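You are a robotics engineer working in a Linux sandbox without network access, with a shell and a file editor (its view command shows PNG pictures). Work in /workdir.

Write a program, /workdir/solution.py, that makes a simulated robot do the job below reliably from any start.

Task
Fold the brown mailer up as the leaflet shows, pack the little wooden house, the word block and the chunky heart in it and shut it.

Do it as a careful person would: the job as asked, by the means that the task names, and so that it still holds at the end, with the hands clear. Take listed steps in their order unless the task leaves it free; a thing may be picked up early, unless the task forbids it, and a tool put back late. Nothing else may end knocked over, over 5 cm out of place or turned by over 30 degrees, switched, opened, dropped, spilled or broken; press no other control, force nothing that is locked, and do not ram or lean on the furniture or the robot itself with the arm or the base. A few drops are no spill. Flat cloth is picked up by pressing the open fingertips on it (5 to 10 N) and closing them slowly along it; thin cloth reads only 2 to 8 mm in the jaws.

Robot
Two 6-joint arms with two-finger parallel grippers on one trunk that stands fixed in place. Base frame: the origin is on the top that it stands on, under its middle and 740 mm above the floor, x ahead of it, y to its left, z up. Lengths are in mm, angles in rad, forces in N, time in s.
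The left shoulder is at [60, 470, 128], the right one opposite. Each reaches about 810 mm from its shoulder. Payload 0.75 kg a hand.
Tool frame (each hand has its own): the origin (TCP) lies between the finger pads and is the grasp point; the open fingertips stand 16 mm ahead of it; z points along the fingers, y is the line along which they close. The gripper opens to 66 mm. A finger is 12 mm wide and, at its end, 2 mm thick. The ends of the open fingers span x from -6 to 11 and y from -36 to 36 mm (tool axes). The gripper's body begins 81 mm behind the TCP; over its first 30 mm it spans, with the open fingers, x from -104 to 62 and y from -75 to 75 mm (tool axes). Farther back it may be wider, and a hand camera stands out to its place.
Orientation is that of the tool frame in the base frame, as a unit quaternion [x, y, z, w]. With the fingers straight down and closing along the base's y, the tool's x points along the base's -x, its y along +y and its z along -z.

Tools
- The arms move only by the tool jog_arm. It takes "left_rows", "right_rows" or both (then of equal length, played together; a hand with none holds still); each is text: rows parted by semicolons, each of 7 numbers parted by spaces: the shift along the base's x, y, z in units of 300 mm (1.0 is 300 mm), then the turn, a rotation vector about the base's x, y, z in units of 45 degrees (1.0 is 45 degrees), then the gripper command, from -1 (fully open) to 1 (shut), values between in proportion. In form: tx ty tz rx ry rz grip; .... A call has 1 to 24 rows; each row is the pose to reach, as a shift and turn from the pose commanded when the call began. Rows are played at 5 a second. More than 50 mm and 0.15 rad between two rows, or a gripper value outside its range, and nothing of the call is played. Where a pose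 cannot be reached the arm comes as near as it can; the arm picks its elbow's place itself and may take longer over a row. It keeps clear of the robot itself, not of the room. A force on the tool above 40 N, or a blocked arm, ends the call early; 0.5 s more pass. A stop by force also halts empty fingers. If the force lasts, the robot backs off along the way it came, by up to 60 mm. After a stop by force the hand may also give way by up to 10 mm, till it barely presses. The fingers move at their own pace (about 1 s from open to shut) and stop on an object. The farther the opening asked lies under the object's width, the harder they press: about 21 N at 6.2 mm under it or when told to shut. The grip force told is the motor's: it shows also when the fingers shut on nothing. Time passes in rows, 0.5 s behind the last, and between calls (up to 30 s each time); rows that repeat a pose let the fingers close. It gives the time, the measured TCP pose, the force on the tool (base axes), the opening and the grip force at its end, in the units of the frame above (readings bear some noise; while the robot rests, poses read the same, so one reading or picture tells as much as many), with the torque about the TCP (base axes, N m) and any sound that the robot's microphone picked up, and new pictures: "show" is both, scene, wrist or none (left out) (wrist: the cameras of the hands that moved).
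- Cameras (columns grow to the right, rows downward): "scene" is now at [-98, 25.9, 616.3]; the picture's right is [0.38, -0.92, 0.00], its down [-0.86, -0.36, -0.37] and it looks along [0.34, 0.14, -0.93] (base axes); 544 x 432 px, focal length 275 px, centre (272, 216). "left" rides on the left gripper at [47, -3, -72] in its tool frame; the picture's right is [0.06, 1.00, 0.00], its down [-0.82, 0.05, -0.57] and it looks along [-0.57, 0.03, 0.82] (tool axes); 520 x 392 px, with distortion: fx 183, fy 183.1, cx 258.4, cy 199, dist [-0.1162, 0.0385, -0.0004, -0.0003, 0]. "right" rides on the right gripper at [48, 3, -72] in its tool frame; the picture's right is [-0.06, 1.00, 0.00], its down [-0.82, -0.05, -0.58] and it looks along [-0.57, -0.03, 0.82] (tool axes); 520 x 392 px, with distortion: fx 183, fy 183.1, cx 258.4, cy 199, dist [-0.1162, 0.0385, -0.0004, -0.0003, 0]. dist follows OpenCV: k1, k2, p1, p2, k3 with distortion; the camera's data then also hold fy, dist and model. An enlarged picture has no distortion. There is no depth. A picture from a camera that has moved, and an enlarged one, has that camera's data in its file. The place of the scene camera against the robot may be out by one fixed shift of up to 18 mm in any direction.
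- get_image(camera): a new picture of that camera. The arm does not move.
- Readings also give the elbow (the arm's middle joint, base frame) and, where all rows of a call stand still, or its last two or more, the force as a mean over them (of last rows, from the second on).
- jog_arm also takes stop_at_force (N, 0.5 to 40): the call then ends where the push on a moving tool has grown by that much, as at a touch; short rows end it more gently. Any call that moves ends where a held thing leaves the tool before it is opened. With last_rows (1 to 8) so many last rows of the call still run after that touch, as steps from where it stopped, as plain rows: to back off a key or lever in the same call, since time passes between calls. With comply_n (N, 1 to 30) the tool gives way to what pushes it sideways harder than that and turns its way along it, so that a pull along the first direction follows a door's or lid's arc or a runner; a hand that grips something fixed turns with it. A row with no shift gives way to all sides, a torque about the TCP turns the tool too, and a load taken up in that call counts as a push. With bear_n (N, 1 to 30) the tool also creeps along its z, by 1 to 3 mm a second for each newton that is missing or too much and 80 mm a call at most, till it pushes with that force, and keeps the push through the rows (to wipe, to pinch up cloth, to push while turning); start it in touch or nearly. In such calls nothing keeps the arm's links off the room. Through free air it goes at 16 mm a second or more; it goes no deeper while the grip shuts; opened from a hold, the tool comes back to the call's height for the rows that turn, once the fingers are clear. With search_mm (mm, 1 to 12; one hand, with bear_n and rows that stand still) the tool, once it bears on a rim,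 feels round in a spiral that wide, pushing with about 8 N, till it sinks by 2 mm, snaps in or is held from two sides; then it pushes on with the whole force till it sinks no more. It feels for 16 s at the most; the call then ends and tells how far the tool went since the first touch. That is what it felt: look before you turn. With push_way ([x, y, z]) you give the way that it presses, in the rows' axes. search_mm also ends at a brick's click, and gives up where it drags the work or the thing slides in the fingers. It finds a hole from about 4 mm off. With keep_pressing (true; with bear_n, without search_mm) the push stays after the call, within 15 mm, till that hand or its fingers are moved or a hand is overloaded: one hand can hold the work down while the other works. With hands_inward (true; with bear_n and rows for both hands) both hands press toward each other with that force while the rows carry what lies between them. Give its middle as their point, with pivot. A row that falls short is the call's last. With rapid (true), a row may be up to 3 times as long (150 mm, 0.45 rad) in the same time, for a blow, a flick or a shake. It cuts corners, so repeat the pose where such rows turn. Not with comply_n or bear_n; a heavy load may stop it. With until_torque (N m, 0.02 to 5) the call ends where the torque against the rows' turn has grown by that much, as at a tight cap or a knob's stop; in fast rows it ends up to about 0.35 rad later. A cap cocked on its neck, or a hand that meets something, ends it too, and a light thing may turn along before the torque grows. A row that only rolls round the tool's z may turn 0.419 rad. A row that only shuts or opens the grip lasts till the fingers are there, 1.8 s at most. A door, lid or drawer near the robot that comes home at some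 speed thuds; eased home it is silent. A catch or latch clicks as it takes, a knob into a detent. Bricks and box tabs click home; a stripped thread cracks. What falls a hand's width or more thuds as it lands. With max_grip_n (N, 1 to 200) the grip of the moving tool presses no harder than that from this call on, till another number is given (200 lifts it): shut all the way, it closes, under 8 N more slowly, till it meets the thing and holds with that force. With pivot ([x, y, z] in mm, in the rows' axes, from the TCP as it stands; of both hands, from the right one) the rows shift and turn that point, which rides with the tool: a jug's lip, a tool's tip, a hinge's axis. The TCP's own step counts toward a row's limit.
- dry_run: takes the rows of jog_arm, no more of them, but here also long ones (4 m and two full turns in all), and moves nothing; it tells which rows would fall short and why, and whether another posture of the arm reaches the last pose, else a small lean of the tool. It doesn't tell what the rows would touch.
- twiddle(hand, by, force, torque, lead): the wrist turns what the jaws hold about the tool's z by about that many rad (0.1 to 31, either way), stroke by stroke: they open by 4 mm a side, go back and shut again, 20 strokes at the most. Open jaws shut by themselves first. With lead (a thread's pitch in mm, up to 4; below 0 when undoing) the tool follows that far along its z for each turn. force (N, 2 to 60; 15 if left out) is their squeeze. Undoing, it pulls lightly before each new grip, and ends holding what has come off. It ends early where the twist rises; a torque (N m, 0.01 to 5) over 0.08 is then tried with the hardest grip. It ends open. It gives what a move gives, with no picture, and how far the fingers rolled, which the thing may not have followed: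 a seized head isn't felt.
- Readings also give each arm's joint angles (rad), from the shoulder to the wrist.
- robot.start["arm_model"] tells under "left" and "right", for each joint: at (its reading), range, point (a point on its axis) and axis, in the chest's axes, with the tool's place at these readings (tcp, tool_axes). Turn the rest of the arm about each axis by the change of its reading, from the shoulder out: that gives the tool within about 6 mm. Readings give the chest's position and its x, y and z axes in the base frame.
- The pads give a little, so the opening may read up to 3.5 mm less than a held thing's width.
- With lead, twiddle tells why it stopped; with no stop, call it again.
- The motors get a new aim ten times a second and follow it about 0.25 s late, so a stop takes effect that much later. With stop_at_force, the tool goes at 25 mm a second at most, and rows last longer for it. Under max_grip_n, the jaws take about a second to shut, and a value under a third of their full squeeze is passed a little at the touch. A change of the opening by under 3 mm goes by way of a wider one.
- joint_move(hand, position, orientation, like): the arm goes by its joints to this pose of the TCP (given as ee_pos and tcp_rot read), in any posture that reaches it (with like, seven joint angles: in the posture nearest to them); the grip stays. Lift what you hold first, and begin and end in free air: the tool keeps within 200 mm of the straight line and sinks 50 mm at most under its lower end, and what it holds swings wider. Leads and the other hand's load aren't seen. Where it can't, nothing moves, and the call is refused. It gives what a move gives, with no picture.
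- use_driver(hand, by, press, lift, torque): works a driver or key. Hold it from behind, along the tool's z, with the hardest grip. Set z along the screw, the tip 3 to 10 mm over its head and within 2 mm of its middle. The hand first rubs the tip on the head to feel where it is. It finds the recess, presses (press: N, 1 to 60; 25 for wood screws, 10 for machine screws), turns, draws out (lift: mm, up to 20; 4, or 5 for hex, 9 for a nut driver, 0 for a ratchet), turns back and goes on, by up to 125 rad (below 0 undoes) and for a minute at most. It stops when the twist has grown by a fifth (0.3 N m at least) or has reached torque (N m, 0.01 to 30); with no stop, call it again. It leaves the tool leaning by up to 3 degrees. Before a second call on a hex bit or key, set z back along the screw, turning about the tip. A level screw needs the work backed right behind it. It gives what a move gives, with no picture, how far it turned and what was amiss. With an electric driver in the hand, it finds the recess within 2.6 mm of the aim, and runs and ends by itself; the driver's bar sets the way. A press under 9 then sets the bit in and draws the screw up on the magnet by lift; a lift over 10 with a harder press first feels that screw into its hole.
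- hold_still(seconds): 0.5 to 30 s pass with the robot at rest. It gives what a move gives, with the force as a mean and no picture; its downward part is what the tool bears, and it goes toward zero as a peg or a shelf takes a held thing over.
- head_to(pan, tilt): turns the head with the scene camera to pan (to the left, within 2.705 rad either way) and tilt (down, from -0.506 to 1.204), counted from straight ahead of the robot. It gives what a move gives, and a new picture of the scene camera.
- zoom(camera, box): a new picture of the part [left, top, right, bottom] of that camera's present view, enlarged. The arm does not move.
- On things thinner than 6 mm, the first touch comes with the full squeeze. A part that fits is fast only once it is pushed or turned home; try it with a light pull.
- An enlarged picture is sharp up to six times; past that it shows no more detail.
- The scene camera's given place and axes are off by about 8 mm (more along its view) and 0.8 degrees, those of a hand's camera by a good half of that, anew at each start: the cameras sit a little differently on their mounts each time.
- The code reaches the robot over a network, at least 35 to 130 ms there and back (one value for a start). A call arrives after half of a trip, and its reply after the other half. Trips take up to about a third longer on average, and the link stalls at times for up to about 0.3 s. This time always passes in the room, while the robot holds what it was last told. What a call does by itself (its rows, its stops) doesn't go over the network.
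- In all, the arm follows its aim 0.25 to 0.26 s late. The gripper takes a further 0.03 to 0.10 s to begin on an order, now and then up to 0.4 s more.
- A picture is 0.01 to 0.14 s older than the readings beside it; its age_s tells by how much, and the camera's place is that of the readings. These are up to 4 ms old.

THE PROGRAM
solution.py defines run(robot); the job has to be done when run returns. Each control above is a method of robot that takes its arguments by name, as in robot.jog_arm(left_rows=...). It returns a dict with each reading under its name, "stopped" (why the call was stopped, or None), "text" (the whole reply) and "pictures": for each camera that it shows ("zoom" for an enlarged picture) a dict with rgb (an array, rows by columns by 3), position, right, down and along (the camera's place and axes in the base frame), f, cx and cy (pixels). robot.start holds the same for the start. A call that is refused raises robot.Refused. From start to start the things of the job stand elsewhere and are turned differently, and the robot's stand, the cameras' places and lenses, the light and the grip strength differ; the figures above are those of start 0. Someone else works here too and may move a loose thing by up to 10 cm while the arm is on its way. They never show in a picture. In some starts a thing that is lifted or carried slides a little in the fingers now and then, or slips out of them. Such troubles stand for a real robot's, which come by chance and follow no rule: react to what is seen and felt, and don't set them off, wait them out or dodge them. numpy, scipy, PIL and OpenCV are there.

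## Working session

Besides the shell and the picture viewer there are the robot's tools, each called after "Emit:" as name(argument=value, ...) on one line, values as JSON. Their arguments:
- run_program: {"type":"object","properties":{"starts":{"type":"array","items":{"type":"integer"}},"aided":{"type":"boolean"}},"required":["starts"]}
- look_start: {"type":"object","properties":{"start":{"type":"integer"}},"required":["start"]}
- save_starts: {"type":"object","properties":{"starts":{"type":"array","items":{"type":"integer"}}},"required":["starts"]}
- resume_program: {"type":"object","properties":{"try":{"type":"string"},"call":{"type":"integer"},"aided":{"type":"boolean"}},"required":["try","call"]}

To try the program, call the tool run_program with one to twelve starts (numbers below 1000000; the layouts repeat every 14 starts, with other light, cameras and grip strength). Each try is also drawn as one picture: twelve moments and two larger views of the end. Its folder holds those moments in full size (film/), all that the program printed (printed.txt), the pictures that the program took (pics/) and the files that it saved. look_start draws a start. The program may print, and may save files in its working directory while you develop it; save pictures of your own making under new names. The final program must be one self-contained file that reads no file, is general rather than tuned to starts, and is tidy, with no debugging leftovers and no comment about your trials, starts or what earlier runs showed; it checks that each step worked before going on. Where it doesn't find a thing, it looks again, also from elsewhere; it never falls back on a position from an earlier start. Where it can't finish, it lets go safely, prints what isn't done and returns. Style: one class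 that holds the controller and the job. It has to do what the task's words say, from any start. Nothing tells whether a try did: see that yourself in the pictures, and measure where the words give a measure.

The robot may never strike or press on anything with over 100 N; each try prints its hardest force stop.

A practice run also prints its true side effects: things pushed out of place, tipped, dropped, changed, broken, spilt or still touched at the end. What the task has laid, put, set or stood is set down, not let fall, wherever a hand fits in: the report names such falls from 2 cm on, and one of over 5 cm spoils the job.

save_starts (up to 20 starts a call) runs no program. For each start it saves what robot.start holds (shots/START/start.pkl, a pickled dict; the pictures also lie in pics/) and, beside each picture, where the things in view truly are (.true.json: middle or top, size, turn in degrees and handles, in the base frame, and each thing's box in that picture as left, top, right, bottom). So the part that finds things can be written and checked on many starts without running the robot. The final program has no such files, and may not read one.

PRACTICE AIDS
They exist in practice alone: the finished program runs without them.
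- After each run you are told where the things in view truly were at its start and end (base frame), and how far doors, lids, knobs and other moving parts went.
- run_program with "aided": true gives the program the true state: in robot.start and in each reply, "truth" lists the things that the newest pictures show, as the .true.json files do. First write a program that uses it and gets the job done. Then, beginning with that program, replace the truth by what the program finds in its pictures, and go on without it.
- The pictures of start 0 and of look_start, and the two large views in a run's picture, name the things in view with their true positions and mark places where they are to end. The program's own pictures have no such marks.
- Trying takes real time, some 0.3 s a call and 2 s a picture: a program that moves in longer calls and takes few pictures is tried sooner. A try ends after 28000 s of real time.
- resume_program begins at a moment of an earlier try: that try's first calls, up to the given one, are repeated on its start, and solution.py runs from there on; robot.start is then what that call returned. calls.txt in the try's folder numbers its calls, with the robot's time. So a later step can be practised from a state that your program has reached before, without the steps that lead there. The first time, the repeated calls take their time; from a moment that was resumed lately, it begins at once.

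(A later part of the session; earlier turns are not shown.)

```bash
cd /workdir && cat src/p0.py src/p1.py
```

```text
"""Folds the brown mailer, packs the three things in it and shuts it.

Lengths are in mm. Poses are 4 x 4 matrices. A hand's pose has the tool's axes and lies midway
between the ends of the fingers. The mailer's frame lies under the middle of its floor, with
y towards the lid. Its panels are described on the flat blank, and their angles are in degrees.
"""
import collections
import contextlib
import copy
import itertools
import math
import re

import cv2
import numpy as np
from scipy.ndimage import gaussian_filter, map_coordinates, maximum_filter
from scipy.optimize import least_squares
from scipy.spatial.distance import cdist

HANDS = {'left': 1, 'right': -1}
JOINTS = [0, 1, 3, 4, 5, 6]
JOINT_PLAY = np.array([2.8, 8.5, 7.5, 3, 4.5, 2.8]) / 1e3
JOINT_PLAY_BY_LOAD = np.array([0, 10, 0, 0, 0, 0]) / 1e6
JOINT_SAG_BY_LOAD = np.array([0, 25, 12, 85, 70, 0]) / 1e6
JOINT_STIFFNESS = np.array([80, 400, 350, 30, 55, 15]) * 1e3
HAND_BOXES = np.array([((-26, 26), (-32, 32), (-97, -66)), ((-20, 20), (-75, 75), (-127, -97)), ((35, 62), (-14, 14), (-101, -76)),
                       ((-104, -60), (-22, 22), (-151, -101)), ((-32, 32), (-32, 32), (-240, -127))], float)
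HAND_RIM = np.array([point for box in HAND_BOXES for axis in range(3) for point in itertools.product(
    *(np.linspace(low, high, 2 + int(high - low) // 20) if i == axis else (low, high) for i, (low, high) in enumerate(box)))])
MAST_LEAN = np.array([-0.15, 0.0])
MAST_RADIUS = 35
FINGER_END = 16
JAW = 66
CARD = 3
EASY = 1.1
UP = np.array([0.0, 0.0, 1.0])
SIDES = (1, -1)
FRONT, BACK = -1, 1
FRONT_WALL, BACK_WALL = ('wall', FRONT), ('wall', BACK)


def vec(*values):
    return np.array(values, float)


def unit(v):
    v = np.asarray(v, float)
    return v / np.linalg.norm(v, axis=-1, keepdims=True)


def rigid(point=(0, 0, 0), rotvec=(0, 0, 0)):
    pose = np.eye(4)
    pose[:3, :3] = cv2.Rodrigues(np.asarray(rotvec, float))[0]
    pose[:3, 3] = point
    return pose


def turn(axis, angle, point=(0, 0, 0)):
    pose = rigid(rotvec=np.asarray(axis) * angle)
    pose[:3, 3] = point - pose[:3, :3] @ point
    return pose


def apply(pose, points):
    return np.asarray(points, float) @ pose[:3, :3].T + pose[:3, 3]


def between(start, end):
    """The shift and the rotation vector that lead from one pose to another."""
    rotation = end[:3, :3] @ start[:3, :3].T
    angle = math.acos(np.clip((np.trace(rotation) - 1) / 2, -1, 1))
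    skew = (rotation - rotation.T)[[2, 0, 1], [1, 2, 0]] / 2
    rotvec = skew / np.sinc(angle / np.pi) if angle < 3 else cv2.Rodrigues(rotation)[0].ravel()
    return np.r_[end[:3, 3] - start[:3, 3], rotvec]


def distance(start, end):
    """How far apart two poses of a hand are, with the turn counted at its body."""
    return np.linalg.norm(between(start, end) * np.repeat([1, 100], 3))


def steps_between(start, end, count):
    """Evenly spaced poses that lead on from one pose to another."""
    change = between(start, end)
    return [shifted(start, change[:3] * i / count, change[3:] * i / count) for i in range(1, count + 1)]


def shifted(pose, shift, rotvec=(0, 0, 0)):
    result = rigid(rotvec=rotvec) @ pose
    result[:3, 3] = pose[:3, 3] + shift
    return result


def heading(pose):
    return math.atan2(pose[1, 0], pose[0, 0])


def tool(point, along, closing):
    """The pose of a hand whose fingers point along one direction and close along another."""
    z = unit(along)
    y = unit(closing - z * (z @ closing))
    return np.vstack([np.column_stack([np.cross(y, z), y, z, point]), [0, 0, 0, 1]])


def project(camera, points):
    local = (points - camera['position']) @ np.array([camera[k] for k in ('right', 'down', 'along')]).T
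    x, y = np.moveaxis(local[..., :2] / np.maximum(local[..., 2:], 1), -1, 0)
    k1, k2, p1, p2, k3 = camera.get('dist', np.zeros(5))
    r2 = np.minimum(x * x + y * y, 9)
    k = 1 + r2 * (k1 + r2 * (k2 + r2 * k3))
    return np.stack([camera['cx'] + camera['f'] * (x * k + 2 * p1 * x * y + p2 * (r2 + 2 * x * x)),
                     camera['cy'] + camera.get('fy', camera['f']) * (y * k + p1 * (r2 + 2 * y * y) + 2 * p2 * x * y)], -1)


def carried(camera, motion):
    """The camera after a rigid motion."""
    axes = {k: motion[:3, :3] @ camera[k] for k in ('right', 'down', 'along')}
    return {**camera, **axes, 'position': apply(motion, camera['position'])}


def peak(profiles, steps, span):
    """Where each profile has its highest peak, near ones preferred, and how high that is."""
    best = np.clip((profiles * np.exp(-0.5 * (steps / span) ** 2)).argmax(1), 1, len(steps) - 2)
    before, height, after = (profiles[np.arange(len(best)), best + k] for k in (-1, 0, 1))
    fraction = np.clip(0.5 * (before - after) / (before - 2 * height + after - 1e-9), -1, 1)
    return steps[best] + (steps[1] - steps[0]) * fraction, height


def convex(points):
    """The convex figure round some points: the outward normals of its sides and how far out these lie."""
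    hull = cv2.convexHull(np.float32(points))[:, 0].astype(float)
    normals = unit(np.roll(hull, -1, 0) - hull)[:, ::-1] * (1, -1)
    return normals, (normals * hull).sum(1)


def outside(figure, points):
    """How far points lie outside a convex figure, seen from above."""
    return (points[..., :2] @ figure[0].T - figure[1]).max(-1)


def mirrored(half):
    return half + [(-x, y) for x, y in half[::-1]]


def blank_panels():
    """Each panel's parent, a point on its crease, the way out from the crease and its outline."""
    def band(x0, y0, x1, y1):
        return [(x0, -y0), (x1, -y1), (x1, y1), (x0, y0)]

    wall = [(87.4, 52.5), (87.4, 109.7)]
    notch = [(10.8, 109.7), (9.4, 104.2), (5.4, 100.2), (1, 98.8)]
    ear = [(87.4, 55.7), (131.5, 55.7), (135.4, 59.6), (135.4, 91.8), (111, 106), (87.4, 107.5)]
    wing = [(79.5, 112.5), (87, 113.5), (103, 122), (114, 135), (126.7, 156), (126.7, 187.5), (79.5, 204)]
    panels = {
        'floor': (None, (0, 0), (0, 0), band(-90.7, 52.5, 90.7, 52.5)),
        ('wall', FRONT): ('floor', (0, -52.5), (0, -1), [(x, -y) for x, y in mirrored(wall + notch)]),
        ('wall', BACK): ('floor', (0, 52.5), (0, 1), mirrored(wall)),
        'lid': (('wall', BACK), (0, 109.7), (0, 1), mirrored([(79.5, 109.7), (79.5, 210.8)])),
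        'tuck': ('lid', (0, 210.8), (0, 1),
                 mirrored([(74.3, 210.8), (74.3, 238), (71, 250), (62.5, 258.3), (51, 261.4)]))}
    for s in SIDES:
        for name, parent, x, outline in (
                (('outer', s), 'floor', 90.7, band(90.7, 54.2, 147.8, 54.2)),
                (('top', s), ('outer', s), 147.8, band(147.8, 49.8, 154.4, 49.8)),
                (('inner', s), ('top', s), 154.4, band(154.4, 49.4, 208.8, 47)),
                (('ear', s, FRONT), ('wall', FRONT), 87.4, [(x, -y) for x, y in ear]),
                (('ear', s, BACK), ('wall', BACK), 87.4, ear),
                (('wing', s), 'lid', 79.5, wing)):
            panels[name] = (parent, (s * x, 0), (s, 0), [(s * x, y) for x, y in outline])
    result = {}
    for name, (parent, crease, out, outline) in panels.items():
        outline = np.array(outline, float)
        if cv2.contourArea(outline.astype(np.float32), True) < 0:
            outline = outline[::-1]
        result[name] = {'parent': parent, 'crease': vec(*crease, CARD / 2), 'out': vec(*out, 0), 'outline': outline,
                        'axis': np.cross(vec(*out, 0), UP), 'figure': convex(outline)}
    return result


PANELS = blank_panels()


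def flap(side, outer, roll):
    """The angles of a side flap's three creases."""
    return {('outer', side): outer, ('top', side): roll / 2, ('inner', side): roll / 2}


def contains(outline, points):
    """Which of the points lie in a polygon."""
    a, b = outline, np.roll(outline, -1, 0)
    x, y = points[:, :1], points[:, 1:2]
    crosses = (a[:, 1] > y) != (b[:, 1] > y)
    return (crosses & (x < a[:, 0] + (y - a[:, 1]) * (b[:, 0] - a[:, 0]) / (b[:, 1] - a[:, 1] + 1e-9))).sum(1) % 2 == 1


def blank_edges(step=4):
    """Points along the cut edges of the flat blank: panel, point, outward normal, is it a crease."""
    slots = [np.array([(81.5, 16.5), (81.5, 38.6), (86.2, 38.6), (86.2, 16.5)])[::sx * sy] * (sx, sy)
             for sx in SIDES for sy in SIDES]
    rings = [(name, panel['outline']) for name, panel in PANELS.items()] + [('floor', slot) for slot in slots]
    names, points, normals = [], [], []
    for name, ring in rings:
        for a, b in zip(ring, np.roll(ring, -1, 0)):
            length = np.linalg.norm(b - a)
            count = int(length / step) if length > 6 else 0
            for t in (np.arange(count) + 0.5) / max(count, 1):
                names.append(list(PANELS).index(name))
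                points.append([*(a + (b - a) * t), CARD])
                normals.append([(b - a)[1] / length, (a - b)[0] / length, 0])
    names, points, normals = np.array(names), np.array(points), np.array(normals)
    beyond = (points + 0.3 * normals)[:, :2]
    joined = np.any([contains(p['outline'], beyond) & (names != i) for i, p in enumerate(PANELS.values())], 0)
    return names, points, normals, joined, (normals * np.array([p['out'] for p in PANELS.values()])[names]).sum(1) < -0.99


def blank_points(step=14):
    """Points all over the flat blank and along its edges: panel and point."""
    grid = np.array(list(itertools.product(np.arange(-210, 210, step), np.arange(-110, 262, step))), float)
    parts = [np.vstack([grid[contains(panel['outline'], grid)], panel['outline'], EDGE_POINT[EDGE_PANEL == i][::2, :2]])
             for i, panel in enumerate(PANELS.values())]
    return np.repeat(range(len(parts)), [len(part) for part in parts]), np.insert(np.vstack(parts), 2, CARD / 2, 1)


EDGE_PANEL, EDGE_POINT, EDGE_NORMAL, EDGE_JOINED, EDGE_CREASE = blank_edges()
CARD_PANEL, CARD_POINT = blank_points()

# The things to pack, seen from above and gripped along x: the outline, dark marks, the mix of red, green
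# and blue in which each stands out, and its place in the mailer.
THING_HEIGHT = 16
LIKENESS = 0.62
THINGS = {
    'little wooden house': {
        'outline': np.array(mirrored([(19, -28), (19, 9.5), (0.5, 28)])),
        'marks': [mirrored([(5, -26.5), (5, -9)]), mirrored([(6, 1), (6, 13)])], 'colour': vec(0.2, -0.4, 0.8), 'sides': 0.15, 'slot': vec(-47, 11)},
    'word block': {
        'outline': np.array(mirrored([(17, -30), (17, 18), (8.5, 30)])),
        'marks': [], 'colour': vec(-0.7, 0, 0.7), 'sides': 0.8, 'slot': vec(48, 11)},
    'chunky heart': {
        'outline': np.array(mirrored([(0.5, -22.5), (21.5, 1), (25, 10), (21.3, 19), (12.3, 22.5), (4.6, 20), (0.5, 14)]))[:, ::-1],
        'marks': [], 'colour': vec(1, -1.7, 0.7), 'sides': 0.8, 'slot': vec(2, -3)}}
TRAY_FLOOR = 5
TRAY_TOP = 22


class Failed(Exception):
    """A step of the job could not be done."""


class MailerJob:
    """The controller of the two arms, what they know of the mailer, and the job."""

    def __init__(self, robot):
        self.robot = robot
        self.reply = robot.start
        self.model = {h: self.read_model(robot.start['arm_model'][h]) for h in HANDS}
        self.offset = {h: np.zeros(6) for h in HANDS}
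        self.mount = {h: np.zeros(6) for h in (*HANDS, 'scene')}
        self.bias = {h: np.zeros(6) for h in HANDS}
        self.slack = {h: np.zeros(6) for h in HANDS}
        self.aim = {h: self.joints(h) for h in HANDS}
        self.wanted = dict(self.aim)
        self.opening = {h: JAW for h in HANDS}
        self.view = robot.start['pictures']['scene']
        self.place = np.eye(4)
        self.angles = {name: 0.0 for name in PANELS}
        self.tray = self.tray_middle = self.void = self.leaflet = self.locking = None
        self.seated, self.latched = set(), set()
        self.busy = []
        self.trail = {h: [] for h in HANDS}
        self.pinch = {}
        self.hardest = 0
        self.highest = collections.Counter()
        self.tries = collections.Counter()

    # Kinematics

    def read_model(self, model):
        chest = vec(*self.reply['chest position'])
        end = tool(chest + model['tcp'], model['tool_axes'][2], vec(*model['tool_axes'][1]))
        return {'at': np.array(model['at'])[JOINTS], 'range': np.array(model['range'])[JOINTS],
                'point': np.array(model['point'])[JOINTS] + chest, 'axis': unit(np.array(model['axis'])[JOINTS]),
                'end': end @ rigid((0, 0, FINGER_END))}

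    def forward(self, hand, q):
        """The hand's pose, the Jacobian and the joints' places."""
        model, pose, axes, points = self.model[hand], np.eye(4), [], []
        for axis, point, angle in zip(model['axis'], model['point'], q - model['at']):
            axes.append(pose[:3, :3] @ axis)
            points.append(apply(pose, point))
            pose = pose @ turn(axis, angle, point)
        pose, axes, points = pose @ model['end'], np.array(axes), np.array(points)
        return pose, np.vstack([np.cross(axes, pose[:3, 3] - points).T, axes.T]), points

    def inverse(self, hand, pose, q):
        weight = vec(1, 1, 1, 200, 200, 200)
        for _ in range(60):
            now, jacobian, _ = self.forward(hand, q)
            error, jacobian = between(now, pose) * weight, jacobian * weight[:, None]
            if np.linalg.norm(error) < 0.05:
                break
            step = np.linalg.solve(jacobian.T @ jacobian + 25 * np.eye(6), jacobian.T @ error)
            q = q + step * min(1, 0.3 / np.abs(step).max())
        return q

    def posture(self, hand, poses):
        """How awkward a path is at best (over 1: not to be tried), and the joint angles that it begins with."""
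        wrist = apply(poses[0], (0, 0, -216)) - self.model[hand]['point'][1]
        q = self.inverse(hand, poses[0], vec(-math.atan2(wrist[1], wrist[0]), 0, 1.6, 0, 1, 0))
        flipped = self.inverse(hand, poses[0], q * vec(1, 1, 1, 1, -1, 1) + vec(0, 0, 0, np.pi, 0, np.pi))
        starts = (np.array([q, flipped]) + np.pi) % (2 * np.pi) - np.pi
        return min(((self.strain(hand, poses, q), q) for q in starts), key=lambda choice: choice[0])

    def strain(self, hand, poses, q):
        """Grows near the joints' ends, with a straight wrist or elbow, near the mast or the upper arm, and with the elbow far out."""
        limits, bend, worst = self.model[hand]['range'], np.sign(q[4]), 0
        for pose in poses:
            q = self.inverse(hand, pose, q)
            now, _, points = self.forward(hand, q)
            body = apply(pose, HAND_RIM)
            mast = np.linalg.norm(body[:, :2] - np.outer(body[:, 2], MAST_LEAN), axis=1)
            own = cdist(body, np.linspace(points[1], points[2], 6)).min()
            margins = (np.minimum(q - limits[:, 0], limits[:, 1] - q).min() / 0.1, bend * q[4] / 0.15, q[2] / 0.35,
                       (mast.min() - MAST_RADIUS) / 20, (own - 60) / 30)
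            worst = max(worst, 1 / max(min(margins), 1e-3), np.abs(between(now, pose)[:3]).max(),
                        (abs(points[2, 1]) - 490) / 30)
        return worst + (abs(q[3]) + abs(q[5])) / 50

    # Readings

    def read_pose(self, hand):
        x, y, z, w = self.reply[hand + '_tcp_rot']
        size = math.hypot(x, y, z)
        rotvec = vec(x, y, z) / max(size, 1e-9) * 2 * math.atan2(size, w)
        return rigid(self.reply[hand + '_ee_pos'], rotvec) @ rigid((0, 0, FINGER_END))

    def joints(self, hand):
        return self.inverse(hand, self.read_pose(hand), np.array(self.reply[hand + '_joint angles'])[JOINTS])

    def pose(self, hand):
        """Where the hand truly is."""
        return self.forward(hand, self.joints(hand) + self.offset[hand])[0]

    def goal(self, hand):
        """Where the hand was last sent."""
        return self.forward(hand, self.wanted[hand] + self.offset[hand])[0]

    def force(self, hand):
        return vec(*self.reply[hand + '_ft_force'])

    def width(self, hand):
        return self.reply[hand + '_width']

    # Motion

    def move(self, hand, path, step=20, free=True, push=None, openings=None):
        """Leads a hand through a pose or a list of them, and its fingers through the openings.

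        The joints' play is taken up in advance. A push is a force that the hand is to exert.
        """
        path = path if isinstance(path, list) else [path]
        poses, widths = [self.goal(hand)], [self.opening[hand]]
        for target, width in zip(path, widths * len(path) if openings is None else openings):
            change = between(poses[-1], target)
            count = max(1, math.ceil(max(np.linalg.norm(change[:3]) / step, np.linalg.norm(change[3:]) / 0.1)))
            poses += steps_between(poses[-1], target, count)
            widths += list(np.linspace(widths[-1], width, count + 1)[1:])
            trail = self.trail[hand]
            passed = next((i for i, (pose, _) in enumerate(trail) if distance(pose, target) < 5), len(trail))
            trail[passed:] = [(target, width)]
        self.follow({hand: np.column_stack([self.lead(hand, poses[1:], free, push), widths[1:]])})
        if free:
            self.bias[hand] += 0.6 * (self.wanted[hand] - self.joints(hand))

    def command(self, hand, aim=None, opening=None):
        """A joint command and an opening, by default the present ones."""
        return np.r_[self.aim[hand] if aim is None else aim, self.opening[hand] if opening is None else opening]

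    def rows_needed(self, hand, start, end):
        change = (end - start)[:6]
        largest = np.abs(change).max()
        rates = np.array([self.forward(hand, q[:6])[1] @ change for q in np.linspace(start, end, 2 + int(largest / 0.3))])
        speed, spin = np.linalg.norm(rates.reshape(-1, 2, 3), axis=2).max(0)
        return 1 + int(max(speed / 42, spin / 0.135, largest / 0.14))

    def follow(self, commands, restarts=6):
        """Plays lists of commands together, in rows that are short enough.

        Card that gives way between the fingers ends a call early. The hands then go on from where they are.
        """
        rows = [{hand: self.command(hand) for hand in commands}]
        for ends in zip(*commands.values()):
            starts, ends = rows[-1], dict(zip(commands, ends))
            count = max(self.rows_needed(hand, starts[hand], ends[hand]) for hand in commands)
            rows += [{hand: starts[hand] + (ends[hand] - starts[hand]) * (i + 1) / count for hand in commands} for i in range(count)]
        for first in range(1, len(rows), 24):
            self.play({hand: [row[hand] for row in rows[first:first + 24]] for hand in commands})
            early = re.search(r'row (\d+).*left the tool', self.reply['stopped'] or '')
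            if early and restarts:
                held = {hand: self.command(hand) for hand in self.busy}
                rest = [{**held, **row} for row in rows[first + int(early[1]) - 1:]]
                self.aim = {hand: self.joints(hand) for hand in HANDS}
                return self.follow({hand: [row[hand] for row in rest] for hand in rest[0]}, restarts - 1)
            self.check_stop(commands)

    def lead(self, hand, poses, free, push):
        """The joint commands that bring the hand to these poses."""
        aims, before = [], self.joints(hand) if free else self.wanted[hand]
        for pose in poses:
            q = self.inverse(hand, pose, self.wanted[hand] + self.offset[hand]) - self.offset[hand]
            aims.append(self.allow_for(hand, q, q - before, push(pose) if callable(push) else push))
            before = q
        return aims

    def allow_for(self, hand, q, change, push=None):
        """The command under which the joints come to rest at q, for all their sag and play."""
        pose, jacobian, points = self.forward(hand, q)
        weights = ((points[1] + points[2]) / 2, (points[2] + points[4]) / 2, apply(pose, (0, 0, -130)))
        load = np.array([sum(np.cross(UP, weight - points[i]) @ jacobian[3:, i] for weight in weights[i // 2:])
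                         for i in range(6)])
        self.slack[hand] = np.clip(self.slack[hand] + change / 0.005, -1, 1)
        self.wanted[hand] = q
        aim = q + self.bias[hand] - JOINT_SAG_BY_LOAD * load + (JOINT_PLAY + JOINT_PLAY_BY_LOAD * abs(load)) * self.slack[hand]
        return aim if push is None else aim + jacobian[:3].T @ push / JOINT_STIFFNESS

    def play(self, aims):
        """Plays one call. Each row holds a joint command and an opening."""
        rows, scale = {}, np.repeat([300, np.pi / 4], 3)
        for hand, path in aims.items():
            start, *ends = (self.forward(hand, q[:6])[0] @ rigid((0, 0, -FINGER_END)) for q in [self.aim[hand], *path])
            rows[hand + '_rows'] = ';'.join(' '.join(f'{v:.5f}' for v in (*between(start, end) / scale, 1 - 2 * q[6] / JAW))
                                            for end, q in zip(ends, path))
            self.aim[hand], self.opening[hand] = path[-1][:6], path[-1][6]
        self.reply = self.robot.jog_arm(**rows)
        self.listen()

    def listen(self):
        """The tabs of a side wall click as they go home."""
        if self.locking and 'click' in self.reply['text']:
            self.latched.add(self.locking)

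    def check_stop(self, hands):
        """After a stop the robot's command is the measured pose again, and the step is over."""
        if self.reply['stopped'] or any(words in self.reply['text'] for words in ('out of reach', 'stopped in')):
            for hand in HANDS if self.reply['stopped'] else hands:
                self.aim[hand] = self.wanted[hand] = self.joints(hand)
                self.slack[hand] = np.zeros(6)
            raise Failed(self.reply['stopped'] or 'a pose was out of reach')

    def settle(self, hand, within=1.5):
        """Corrects a free hand until it is where it was sent."""
        for _ in range(3):
            if np.linalg.norm(between(self.pose(hand), self.goal(hand))[:3]) > within:
                self.move(hand, self.goal(hand))

    def swing_to(self, hand, q):
        """Takes a hand through free air by its joints. The wrist passes its straight pose at the parking place only."""
        q, before = q - self.offset[hand], self.wanted[hand]
        self.bias[hand] = np.zeros(6)
        if q[4] * before[4] < 0:
            relay = self.relay(hand, q if q[4] < 0 else before)
            first, second = (np.r_[relay[:4], math.copysign(relay[4], end[4]), relay[5]] for end in (before, q))
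            self.follow({hand: [self.command(hand, first)]})
            self.wanted[hand] = first
            self.send(hand, second)
            before = second
        self.follow({hand: [self.command(hand, self.allow_for(hand, q, q - before))]})

    def relay(self, hand, q):
        """The joint angles at the parking place from which a hand can swing to q."""
        parking = self.parking(hand)
        return parking if q[4] > 0 else np.r_[parking[:3], q[3], -0.35, q[5]]

    def send(self, hand, aim):
        """Gives a joint command outright, where rows only tell the change."""
        target = self.forward(hand, aim)[0] @ rigid((0, 0, -FINGER_END))
        rotvec = between(np.eye(4), target)[3:]
        angle = np.linalg.norm(rotvec)
        try:
            self.reply = self.robot.joint_move(
                hand=hand, position=target[:3, 3].tolist(), like=np.insert(aim, 2, 0).tolist(),
                orientation=[*(rotvec / angle * math.sin(angle / 2)).tolist(), math.cos(angle / 2)])
        except self.robot.Refused as refusal:
            self.wanted[hand] = self.joints(hand)
            raise Failed(f'the {hand} arm could not swing round') from refusal
        self.aim[hand] = aim
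        self.check_stop([hand])

    def grip(self, hand, opening):
        """Moves the fingers alone. Whatever ends that call early does no harm."""
        with contextlib.suppress(Failed):
            self.follow({hand: [self.command(hand, opening=opening)] * 2})

    def parking(self, hand):
        side = HANDS[hand]
        return self.posture(hand, [tool(vec(270, side * 370, 200), vec(0, 0, -1), vec(0.45 * side, 1, 0))])[1]

    def park(self, hand):
        self.swing_to(hand, self.parking(hand))
        self.send(hand, self.aim[hand])
        self.busy = [other for other in self.busy if other != hand]
```

```bash
cd /workdir && cat src/p2.py src/p2b.py
```

```text
    # The mailer's shape

    def frames(self, angles=None, place=None):
        """The poses that carry each panel from the flat blank to where it is."""
        angles = {**self.angles, **(angles or {})}
        frames = {None: self.place if place is None else place}
        for name, panel in PANELS.items():
            frames[name] = frames[panel['parent']] @ turn(panel['axis'], math.radians(angles[name]), panel['crease'])
        del frames[None]
        return frames

    def folded(self, panels, flat, angles=None, place=None):
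        """Where points of the flat blank are, given with the numbers of their panels."""
        frames = np.array(list(self.frames(angles, place).values()))[panels]
        return np.einsum('nij,nj->ni', frames[:, :3, :3], flat) + frames[:, :3, 3]

    def on_panel(self, name, angle, reach, along=0, off=0):
        """A point on a panel's outer face, or off it, when the panel stands at this angle."""
        panel = PANELS[name]
        point = panel['crease'] + panel['out'] * reach + np.abs(panel['axis']) * along - UP * (CARD / 2 + off)
        return apply(self.frames({name: angle})[name], point)

    def at(self, *point):
        return apply(self.place, point)

    def way(self, *direction):
        return self.place[:3, :3] @ direction

    @staticmethod
    def apart(place, other):
        """How far the floor's corners move from one place to another."""
        corners = np.insert(PANELS['floor']['outline'], 2, 0, 1)
        return np.linalg.norm(apply(place, corners) - apply(other, corners), axis=1).max()

    def locked(self, side):
        return self.angles['outer', side] > 78 and self.angles['top', side] + self.angles['inner', side] > 160

    # Pictures

    def corrected(self, shot, mount=None, offset=None):
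        """A picture's camera, freed of the errors of its mount and of the joints."""
        name, picture, q = shot
        mount = self.mount[name] if mount is None else mount
        if name == 'scene':
            head = np.vstack([np.column_stack([q[k] for k in ('right', 'down', 'along', 'position')]), [0, 0, 0, 1]])
            return carried(picture, head @ rigid(mount[:3], mount[3:]) @ np.linalg.inv(head))
        read = self.forward(name, q)[0]
        true = self.forward(name, q + (self.offset[name] if offset is None else offset))[0]
        lens = rigid((47, 0, -88))
        return carried(picture, true @ lens @ rigid(mount[:3], mount[3:]) @ np.linalg.inv(read @ lens))

    def hand_shot(self, hand):
        self.reply = self.robot.hold_still(seconds=0.5)
        return hand, self.robot.get_image(camera=hand)['pictures'][hand], self.joints(hand)

    def overview(self, hand, point):
        """A picture of a point on the table, from a hand high above it."""
        side = HANDS[hand]
        poses = [tool(vec(*point[:2], 250) + (x, side * y, 0), vec(-x, -side * y, -400), vec(side, 0, 0))
                 for x in (0, 70) for y in (0, 100)]
        self.busy.append(hand)
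        self.swing_to(hand, min((self.posture(hand, [pose]) for pose in poses), key=lambda choice: max(choice[0], 0.8))[1])
        shot = self.hand_shot(hand)
        self.park(hand)
        return shot

    def face(self, point):
        pan = math.atan2(point[1], point[0] + 110)
        tilt = min(1.2, math.atan2(620 - point[2], math.hypot(point[0] + 95, point[1])))
        self.reply = self.robot.head_to(pan=pan, tilt=tilt)
        self.view = self.reply['pictures']['scene']
        return 'scene', self.view, self.view

    def scene_shot(self, point, reach):
        """An enlarged picture of what lies within reach of a point."""
        camera = self.corrected(('scene', self.view, self.view))
        size = vec(*self.view['rgb'].shape[1::-1])
        half = size / size[1] * min(size[1] / 2, camera['f'] * reach / ((point - camera['position']) @ camera['along']))
        middle = np.clip(project(camera, point), half, size - half)
        box = np.r_[middle - half, middle + half].round().astype(int).tolist()
        return 'scene', self.robot.zoom(camera='scene', box=box)['pictures']['zoom'], self.view

    @staticmethod
    def from_above(camera, middle, reach, grain, height=0):
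        """The picture laid on a level plane: rows run along x, columns along y."""
        steps = np.arange(-reach, reach + 1e-6, grain)
        x, y = np.meshgrid(middle[0] + steps, middle[1] + steps, indexing='ij')
        points = np.stack([x, y, np.full_like(x, height)], -1)
        uv = project(camera, points).astype(np.float32) - 0.5
        return cv2.remap(camera['rgb'], uv[..., 0], uv[..., 1], cv2.INTER_LINEAR).astype(np.float32), points

    def find_blank(self, camera):
        """Searches the table for the brown shape of the flat blank. Tells how well it matches."""
        grain, reach = 4, 280
        rgb, points = self.from_above(camera, (150, 0), 600, grain)
        lit = rgb.sum(2) > 120
        warmth = np.log((rgb[..., 0] + 5) / (rgb[..., 2] + 5))
        table = np.percentile(warmth[lit & (np.abs(points[..., 0] - 120) < 150)], 40)
        brown = (np.clip((warmth - table - 0.12) / 0.15, 0, 1) * lit).astype(np.float32)
        best = (-1, None)
        for yaw in np.radians(np.arange(0, 360, 3)):
            shape = np.zeros((2 * reach // grain + 1,) * 2, np.uint8)
            for panel in PANELS.values():
                corners = (panel['outline'] @ rigid(rotvec=UP * yaw)[:2, :2].T + reach) / grain
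                cv2.fillPoly(shape, [corners[:, ::-1].round().astype(np.int32)], 1)
            inner, outer = (change(shape, np.ones((13, 13), np.uint8)).astype(np.float32) for change in (cv2.erode, cv2.dilate))
            pattern = (shape - 0.7 * inner) / (shape - 0.7 * inner).sum() - (outer - shape) / (outer - shape).sum()
            _, score, _, (column, row) = cv2.minMaxLoc(cv2.matchTemplate(brown, pattern, cv2.TM_CCORR))
            if score > best[0]:
                best = (score, rigid(points[row + reach // grain, column + reach // grain], UP * yaw))
        self.place = best[1]
        return best[0]

    # Calibration on the flat blank

    def match_blank(self, camera):
        """Finds the flat blank's rim in a picture: points on the blank, their pixels and the rim's normals there."""
        flat, outward = EDGE_POINT[~EDGE_JOINED], EDGE_NORMAL[~EDGE_JOINED]
        points, outward = apply(self.place, flat), outward @ self.place[:3, :3].T
        rgb = camera['rgb'].astype(float)
        warmth, size = rgb[..., 0] - rgb[..., 2], vec(*rgb.shape[1::-1])
        box = np.ones((7, 7), np.uint8)
        dark = cv2.dilate(cv2.morphologyEx((rgb.sum(2) < 170).astype(np.uint8), cv2.MORPH_OPEN, box), box)

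        def nudged(x):
            return carried(camera, rigid(x[:3]) @ turn(x[3:], 1 / 200, camera['position']))

        x = np.zeros(6)
        for span in (24, 24, 16, 10, 6, 4, 3, 3):
            now = nudged(x)
            uv = project(now, points)
            normal = unit((project(now, points + np.cross(UP, outward)) - uv)[:, ::-1] * (1, -1) + 1e-9)
            normal *= np.sign(((project(now, points + outward) - uv) * normal).sum(1))[:, None]
            steps = np.arange(-span, span + 0.1, 0.5)
            lines = np.moveaxis(uv[:, None] + normal[:, None] * steps[:, None] - 0.5, -1, 0)[::-1]
            values = map_coordinates(gaussian_filter(warmth, max(0.5, span / 14)), lines, order=1, mode='nearest')
            fall = (values[:, :-2] - values[:, 2:]) * (1 - map_coordinates(dark, lines[..., 1:-1], order=0, mode='nearest'))
            where, height = peak(fall, steps[1:-1], span)
            seen = ((unit(points - now['position']) @ now['along'] > 0.45) & (height > (2.5 if span > 8 else 5))
                    & (np.abs(uv - size / 2) < size / 2 - 5).all(1))
            if seen.sum() < 40:
                return None
            pixels, normal = (uv + normal * where[:, None])[seen], normal[seen]
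            fit = least_squares(lambda x: np.r_[((project(nudged(x), points[seen]) - pixels) * normal).sum(1), x * 0.02],
                                x, loss='cauchy', f_scale=max(0.4, span / 7))
            x = fit.x
        good = np.abs(fit.fun[:-6]) < 0.8
        return (flat[seen][good], pixels[good], normal[good]) if good.sum() > 60 and good.mean() > 0.6 else None

    def adjust(self, matches):
        """Fits the blank's place, the cameras' mounts and the joints' offsets to the matched rims. Tells the error left."""
        spread = np.r_[50, 50, 0.2, np.tile(np.repeat([6, 0.012], 3), 3), np.full(12, 0.025)]
        place = self.place

        def unpack(x):
            x = x * spread
            return (shifted(place, (x[0], x[1], 0), UP * x[2]), dict(zip(self.mount, x[3:21].reshape(3, 6))),
                    dict(zip(HANDS, x[21:].reshape(2, 6))))

        def errors(x):
            blank, mount, offset = unpack(x)
            return np.concatenate([
                ((project(self.corrected(shot, mount[shot[0]], offset.get(shot[0])), apply(blank, flat)) - pixels) * normal).sum(1)
                * min(1, 500 / shot[1]['f']) for shot, (flat, pixels, normal) in matches] + [x * 2])

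        fit = least_squares(errors, np.zeros(len(spread)), loss='soft_l1')
        self.place, self.mount, self.offset = unpack(fit.x)
        return np.sqrt(np.mean(fit.fun ** 2))

    def calibration_poses(self, hand):
        side = HANDS[hand]
        middle = vec(np.clip(self.place[0, 3], 190, 250), np.clip(self.place[1, 3], -60, 60), 0)
        for point, along, housing in (((20, 110, 110), (0, -0.1), (0, -1)), ((60, 30, 80), (-0.6, 0), (-1, -0.3)),
                                      ((90, 70, 70), (0, 0), (-1, 0)), ((0, -20, 90), (-0.3, 0.3), (1, -0.2)),
                                      ((-10, 130, 70), (0.4, -0.5), (1, -0.5)), ((0, 170, 70), (-0.3, -0.4), (-0.2, -1)),
                                      ((40, -40, 80), (0, -0.5), (-1, 0)), ((10, 40, 150), (0.1, 0.2), (0.3, -1))):
            flip = vec(1, side, 1)
            along = vec(*along, -1) * flip
            yield tool(middle + point * flip, along, np.cross(vec(*housing, 0) * flip, along))

    def sight_blank(self):
        for point in ((150, 0, 0), (150, 300, 0), (150, -300, 0), (450, 0, 0)):
            if self.find_blank(self.corrected(self.face(point))) > 0.3:
                return self.place
        raise Failed('the flat mailer was not found')

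    def calibrate(self):
        """Looks at the flat blank from many sides. It must lie still for that, or all is done again."""
        for hand in sorted(HANDS, key=lambda h: abs(self.pose(h)[1, 3])):
            self.park(hand)
        for _ in range(4):
            before = self.sight_blank()
            shots = [self.scene_shot(self.at(0, 50, 0), 250)]
            for hand in HANDS:
                for pose in self.calibration_poses(hand):
                    strain, q = self.posture(hand, [pose])
                    if strain < 1:
                        self.swing_to(hand, q)
                        shots.append(self.hand_shot(hand))
                self.park(hand)
            if self.apart(before, self.sight_blank()) > 15:
                continue
            matches = [(shot, match) for shot in shots if (match := self.match_blank(self.corrected(shot)))]
            counts = collections.Counter(shot[0] for shot, _ in matches)
            if counts['scene'] and min(counts[hand] for hand in HANDS) > 2 and self.adjust(matches) < 1:
                return
        raise Failed('the cameras could not be calibrated')

    # Following the mailer as it is folded

    @staticmethod
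    def edge_maps(camera):
        """Per pixel: is it not a hand's, how much it looks like cut card, and the slopes of light and of hue."""
        rgb = np.log(camera['rgb'] + np.float32(8))
        light, warmth, box = rgb.mean(2), rgb[..., 0] - rgb[..., 2], np.ones((7, 7), np.uint8)
        hand = ((light < np.percentile(light, 70) - 0.65) & (warmth < np.percentile(warmth, 90) - 0.35)).astype(np.uint8)
        clear = 1 - cv2.dilate(cv2.morphologyEx(hand, cv2.MORPH_OPEN, box), box)
        clear[[0, -1]] = clear[:, [0, -1]] = 0
        flutes = gaussian_filter(np.clip((cv2.morphologyEx(light, cv2.MORPH_CLOSE, box) - light - 0.2) / 0.6, 0, 1), 1.2)
        slopes = [gaussian_filter(c, 1, order=order) for c in (light, 1.5 * warmth) for order in ((0, 1), (1, 0))]
        return np.dstack([clear, flutes, *slopes]).astype(np.float32)

    def edges_seen(self, camera, angles, place, without=()):
        """The edges in view: their panels, points on the blank, pixels, normals there, weights, and which show flutes."""
        back = np.linalg.inv(list(self.frames(angles, place).values()))
        eye = back[:, :3, :3] @ camera['position'] + back[:, :3, 3]
        sight = unit(eye[EDGE_PANEL] - EDGE_POINT)
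        cut = ~EDGE_JOINED & ((sight * EDGE_NORMAL).sum(1) > 0.3)
        flat = EDGE_POINT - np.outer(np.where(cut, 1, 1 - np.sign(sight[:, 2])), UP * CARD / 2)
        points, ahead = (self.folded(EDGE_PANEL, p, angles, place) for p in (flat, flat + np.cross(UP, EDGE_NORMAL)))
        bend = np.array([abs({**self.angles, **angles}[name]) for name in PANELS])
        seen = ~EDGE_JOINED | (bend[EDGE_PANEL] > 30) & EDGE_CREASE
        for i, (name, panel) in enumerate(PANELS.items()):
            if name in without:
                seen &= EDGE_PANEL != i
                continue
            local = apply(back[i], points)
            share = (CARD / 2 - local[:, 2]) / (eye[i, 2] - local[:, 2])
            behind = np.flatnonzero((share > 0.004) & (share < 1) & (EDGE_PANEL != i))
            crossing = local[behind, :2] + share[behind, None] * (eye[i, :2] - local[behind, :2])
            seen[behind] &= outside(panel['figure'], crossing) > 1.2
        uv = project(camera, points[seen])
        tangent = project(camera, ahead[seen]) - uv
        weight = np.linalg.norm(tangent, axis=1) * np.where(EDGE_JOINED[seen], 0.4, 1)
        return EDGE_PANEL[seen], flat[seen], uv, unit(tangent[:, ::-1] * (1, -1) + 1e-9), weight, cut[seen]

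    @staticmethod
    def edge_strength(maps, uv, normal, cut, steps):
        """How clear the edges are at steps across them (1: clear), and whether the picture shows these places."""
        lines = (uv[:, None] + normal[:, None] * steps[:, None] - 0.5).astype(np.float32)
        values = [cv2.remap(part, lines[..., 0], lines[..., 1], cv2.INTER_LINEAR) for part in (maps[..., :2], maps[..., 2:])]
        across = (values[1].reshape(*lines.shape[:2], 2, 2) * normal[:, None, None]).sum(-1)
        step = np.linalg.norm(across, axis=-1) / 0.06
        return np.where(cut[:, None], values[0][..., 1] / 0.22, step), values[0][..., 0].min(1) > 0.9

    def evidence(self, camera, maps, angles, without=()):
        """The length of the edges that the picture bears out, less a share for those that it does not."""
        _, _, uv, normal, weight, cut = self.edges_seen(camera, angles, self.place, without)
        strength, shown = self.edge_strength(maps, uv, normal, cut, vec(-1.3, 0, 1.3))
        cells = np.c_[np.round(uv / 3), np.round(np.abs(normal[:, 0]) * 1.5)] @ (4096, 4, 1)
        _, cell, crowd = np.unique(cells, return_inverse=True, return_counts=True)
        return (shown * weight * (np.minimum(strength.max(1), 1) / crowd[cell] ** 0.5 - 0.35)).sum()

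    def fixed_angles(self):
        """The angles that the latched sides hold."""
        return {name: 89.5 for side in self.latched for name in (*flap(side, 0, 0), ('ear', side, FRONT), ('ear', side, BACK))}

    def refine(self, camera, maps, spans):
        """Fits the mailer's place and angles to the edges nearby. Tells the share of them that was found."""
        names = [name for name in list(PANELS)[1:] if name not in self.fixed_angles()]
        for span in spans:
            panel, flat, uv, normal, weight, cut = self.edges_seen(camera, {}, self.place)
            steps = np.arange(-span - 0.5, span + 0.6, 0.5)
            strength, shown = self.edge_strength(maps, uv, normal, cut, steps)
            where, height = peak(strength, steps, span)
            found = shown & (height > 0.4) & (np.abs(where) < span)
            pixels, trust = uv + normal * where[:, None], np.sqrt(weight * np.clip(height, 0, 1)) * found

            def state(x):
                return {name: self.angles[name] + a for name, a in zip(names, x[3:])}, self.place @ rigid((*x[:2], 0), UP * x[2] / 100)

            def errors(x):
                points = self.folded(panel, flat, *state(x))
                return np.r_[((project(camera, points) - pixels) * normal).sum(1) * trust, x[:3] * 0.1, x[3:] * 0.6]

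            fit = least_squares(errors, np.zeros(3 + len(names)), loss='cauchy', f_scale=span / 4, max_nfev=6)
            angles, self.place = state(fit.x)
            self.angles.update(angles)
            self.lay_flat()
        return (weight * (found & (np.abs(where) < 1.2))).sum() / max((weight * shown).sum(), 200)

    def lay_flat(self):
        """No panel goes through the table."""
        for name, panel in list(PANELS.items())[1:]:
            while apply(self.frames()[name], np.insert(panel['outline'], 2, 0, 1))[:, 2].min() < -0.5 and self.angles[name] < 0:
                self.angles[name] = min(0, self.angles[name] + 1)

    def scan_crease(self, camera, maps, name, low, high):
        now = self.angles[name]
        choices = np.arange(low, high + 0.1, 1 if name in (BACK_WALL, 'lid') else 2.5)
        scores = [self.evidence(camera, maps, {name: a}) - abs(a - now) * 0.03 for a in choices]
        self.angles[name] = float(choices[np.argmax(scores)])

    def scan_flap(self, camera, maps, side):
        """Finds first the outer wall of a side flap and then how far the rest is rolled."""
        names, outers = list(flap(side, 0, 0)), np.arange(0, 91, 1.5)
        scores = np.array([self.evidence(camera, maps, flap(side, a, 0), names[1:]) for a in outers])
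        peaks = sorted(np.flatnonzero(scores == maximum_filter(scores, 5)), key=lambda i: -scores[i])[:2]
        shapes = [flap(side, a, roll) for a in {*outers[peaks], 90} for roll in range(0, 181, 4)]
        self.angles.update(max(shapes, key=lambda shape: self.evidence(camera, maps, shape)))

    def scan_lid(self, camera, maps):
        """Finds the lid together with its tuck flap, which is either free or held by the front wall from inside."""
        shapes = [{'lid': lid, 'tuck': tuck} for lid in range(-8, 81, 2) for tuck in (0, 16, 32, 44, 54, 62, 70)]
        shapes += [{'lid': lid, 'tuck': min(102, 178 - lid)} for lid in range(60, 94)]
        self.angles.update(max(shapes, key=lambda shape: self.evidence(camera, maps, shape)))

    def scan_place(self, camera, maps, reach, swing, without):
        """Searches the table nearby for the mailer in the shape that it is thought to have."""
        grain = max(2, reach / 25)
        size = 2 * int(grain * 0.7) + 1
        slopes = maps[..., 2:].reshape(*maps.shape[:2], 2, 2)
        ways = [vec(math.cos(a), math.sin(a)) for a in np.arange(8) * np.pi / 8]
        layers = [np.linalg.norm(slopes @ way, axis=-1) / 0.08 for way in ways] + [maps[..., 1] / 0.22]
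        layers = np.array([(np.minimum(cv2.dilate(layer, np.ones((size, size))), 1) - 0.3) * (maps[..., 0] > 0.9) for layer in layers])
        panel, flat, _, _, weight, cut = (part[::2] for part in self.edges_seen(camera, {}, self.place, without))
        shifts = np.array([(x, y, 0) for x in np.arange(-reach, reach + 1, grain) for y in np.arange(-reach, reach + 1, grain)])
        best = []
        for yaw in np.arange(-swing, swing + 1e-6, grain / 170):
            place = self.place @ rigid(rotvec=UP * yaw)
            points = self.folded(panel, flat, place=place)
            tangent = np.diff(project(camera, points), axis=0, append=0)
            layer = np.where(cut, 8, np.round(np.arctan2(-tangent[:, 0], tangent[:, 1]) * 8 / np.pi).astype(int) % 8)
            uv = np.clip(project(camera, points + shifts[:, None]), 0, vec(*maps.shape[1::-1]) - 1).astype(int)
            scores = layers[layer, uv[..., 1], uv[..., 0]] @ weight
            best.append((scores.max(), shifted(place, shifts[scores.argmax()])))
        self.place = max(best, key=lambda choice: choice[0])[1]

    def track(self, camera, ranges, reach, swing, unsure):
        """Finds the mailer's place by the panels that are known, and then the angles of the creases."""
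        maps = self.edge_maps(camera)
        self.scan_place(camera, maps, reach, swing, unsure)
        for side in SIDES:
            if ('outer', side) in ranges:
                self.scan_flap(camera, maps, side)
        if 'tuck' in ranges:
            self.scan_lid(camera, maps)
            ranges = {**ranges, **{name: (self.angles[name] - 4, self.angles[name] + 4) for name in ('lid', 'tuck')}}
        for _ in range(2):
            for name in list(PANELS)[1:]:
                if name in ranges and name not in {**flap(1, 0, 0), **flap(-1, 0, 0)}:
                    self.scan_crease(camera, maps, name, *ranges[name])
            share = self.refine(camera, maps, (4, 2.5, 2))
        return share, self.evidence(camera, maps, {})

    def look(self, changed=None, before=None):
        """Follows the mailer in a new picture, and searches for it if it is not where it was.

        The creases that have changed may have any angle up to the one given, and so may the ears
        that are not yet covered. A step may also have left the mailer as it was before.
        """
        guesses = [(self.place, self.angles), before or (self.place, self.angles)]
        fixed = self.fixed_angles()
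        free = {name: (-8, highest) for name, highest in (changed or {}).items() if name not in fixed}
        unsure = set(free)
        if all(map(self.locked, SIDES)):
            free.update({FRONT_WALL: (80, 93), BACK_WALL: (80, 94)})
        for name, panel in PANELS.items():
            if panel['parent'] in unsure:
                unsure.add(name)
            if name[0] == 'ear' and self.angles[panel['parent']] > 30 and self.angles['outer', name[1]] < 35:
                free[name] = (-80, 115)
        camera = self.corrected(self.scene_shot(self.at(0, 25, 50), 195))
        best = (0, -np.inf, *guesses[0])
        for guess, play, reach, swing, without in ((0, 8, 12, 0.07, ()), (1, 25, 35, 0.3, ()), (0, 25, 60, 0.4, unsure),
                                                   (0, 25, 140, 0.8, ()), (1, 25, 140, 0.8, ()), (1, 25, 140, 0.8, unsure)):
            self.place, self.angles = guesses[guess][0], {**guesses[guess][1], **fixed}
            ranges = {name: (max(-5, angle - play), angle + play) for name, angle in self.angles.items()
                      if angle > 10 and name not in fixed and (play > 10 or name in (BACK_WALL, 'lid'))}
            if reach > 100:
                camera = self.corrected(self.scene_shot(self.at(0, 25, 50), 310))
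                self.scan_place(camera, self.edge_maps(camera), reach, swing, without)
                camera, reach, swing = self.corrected(self.scene_shot(self.at(0, 25, 50), 195)), 12, 0.07
            found = self.track(camera, {**ranges, **free}, reach, swing, without)
            best = max(best, (*found, self.place, self.angles), key=lambda choice: choice[1])
            if best[0] > (0.8 if play < 10 else 0.7):
                break
        share, _, self.place, self.angles = best
        if share < 0.5:
            raise Failed('the mailer could not be made out')
        return share
```

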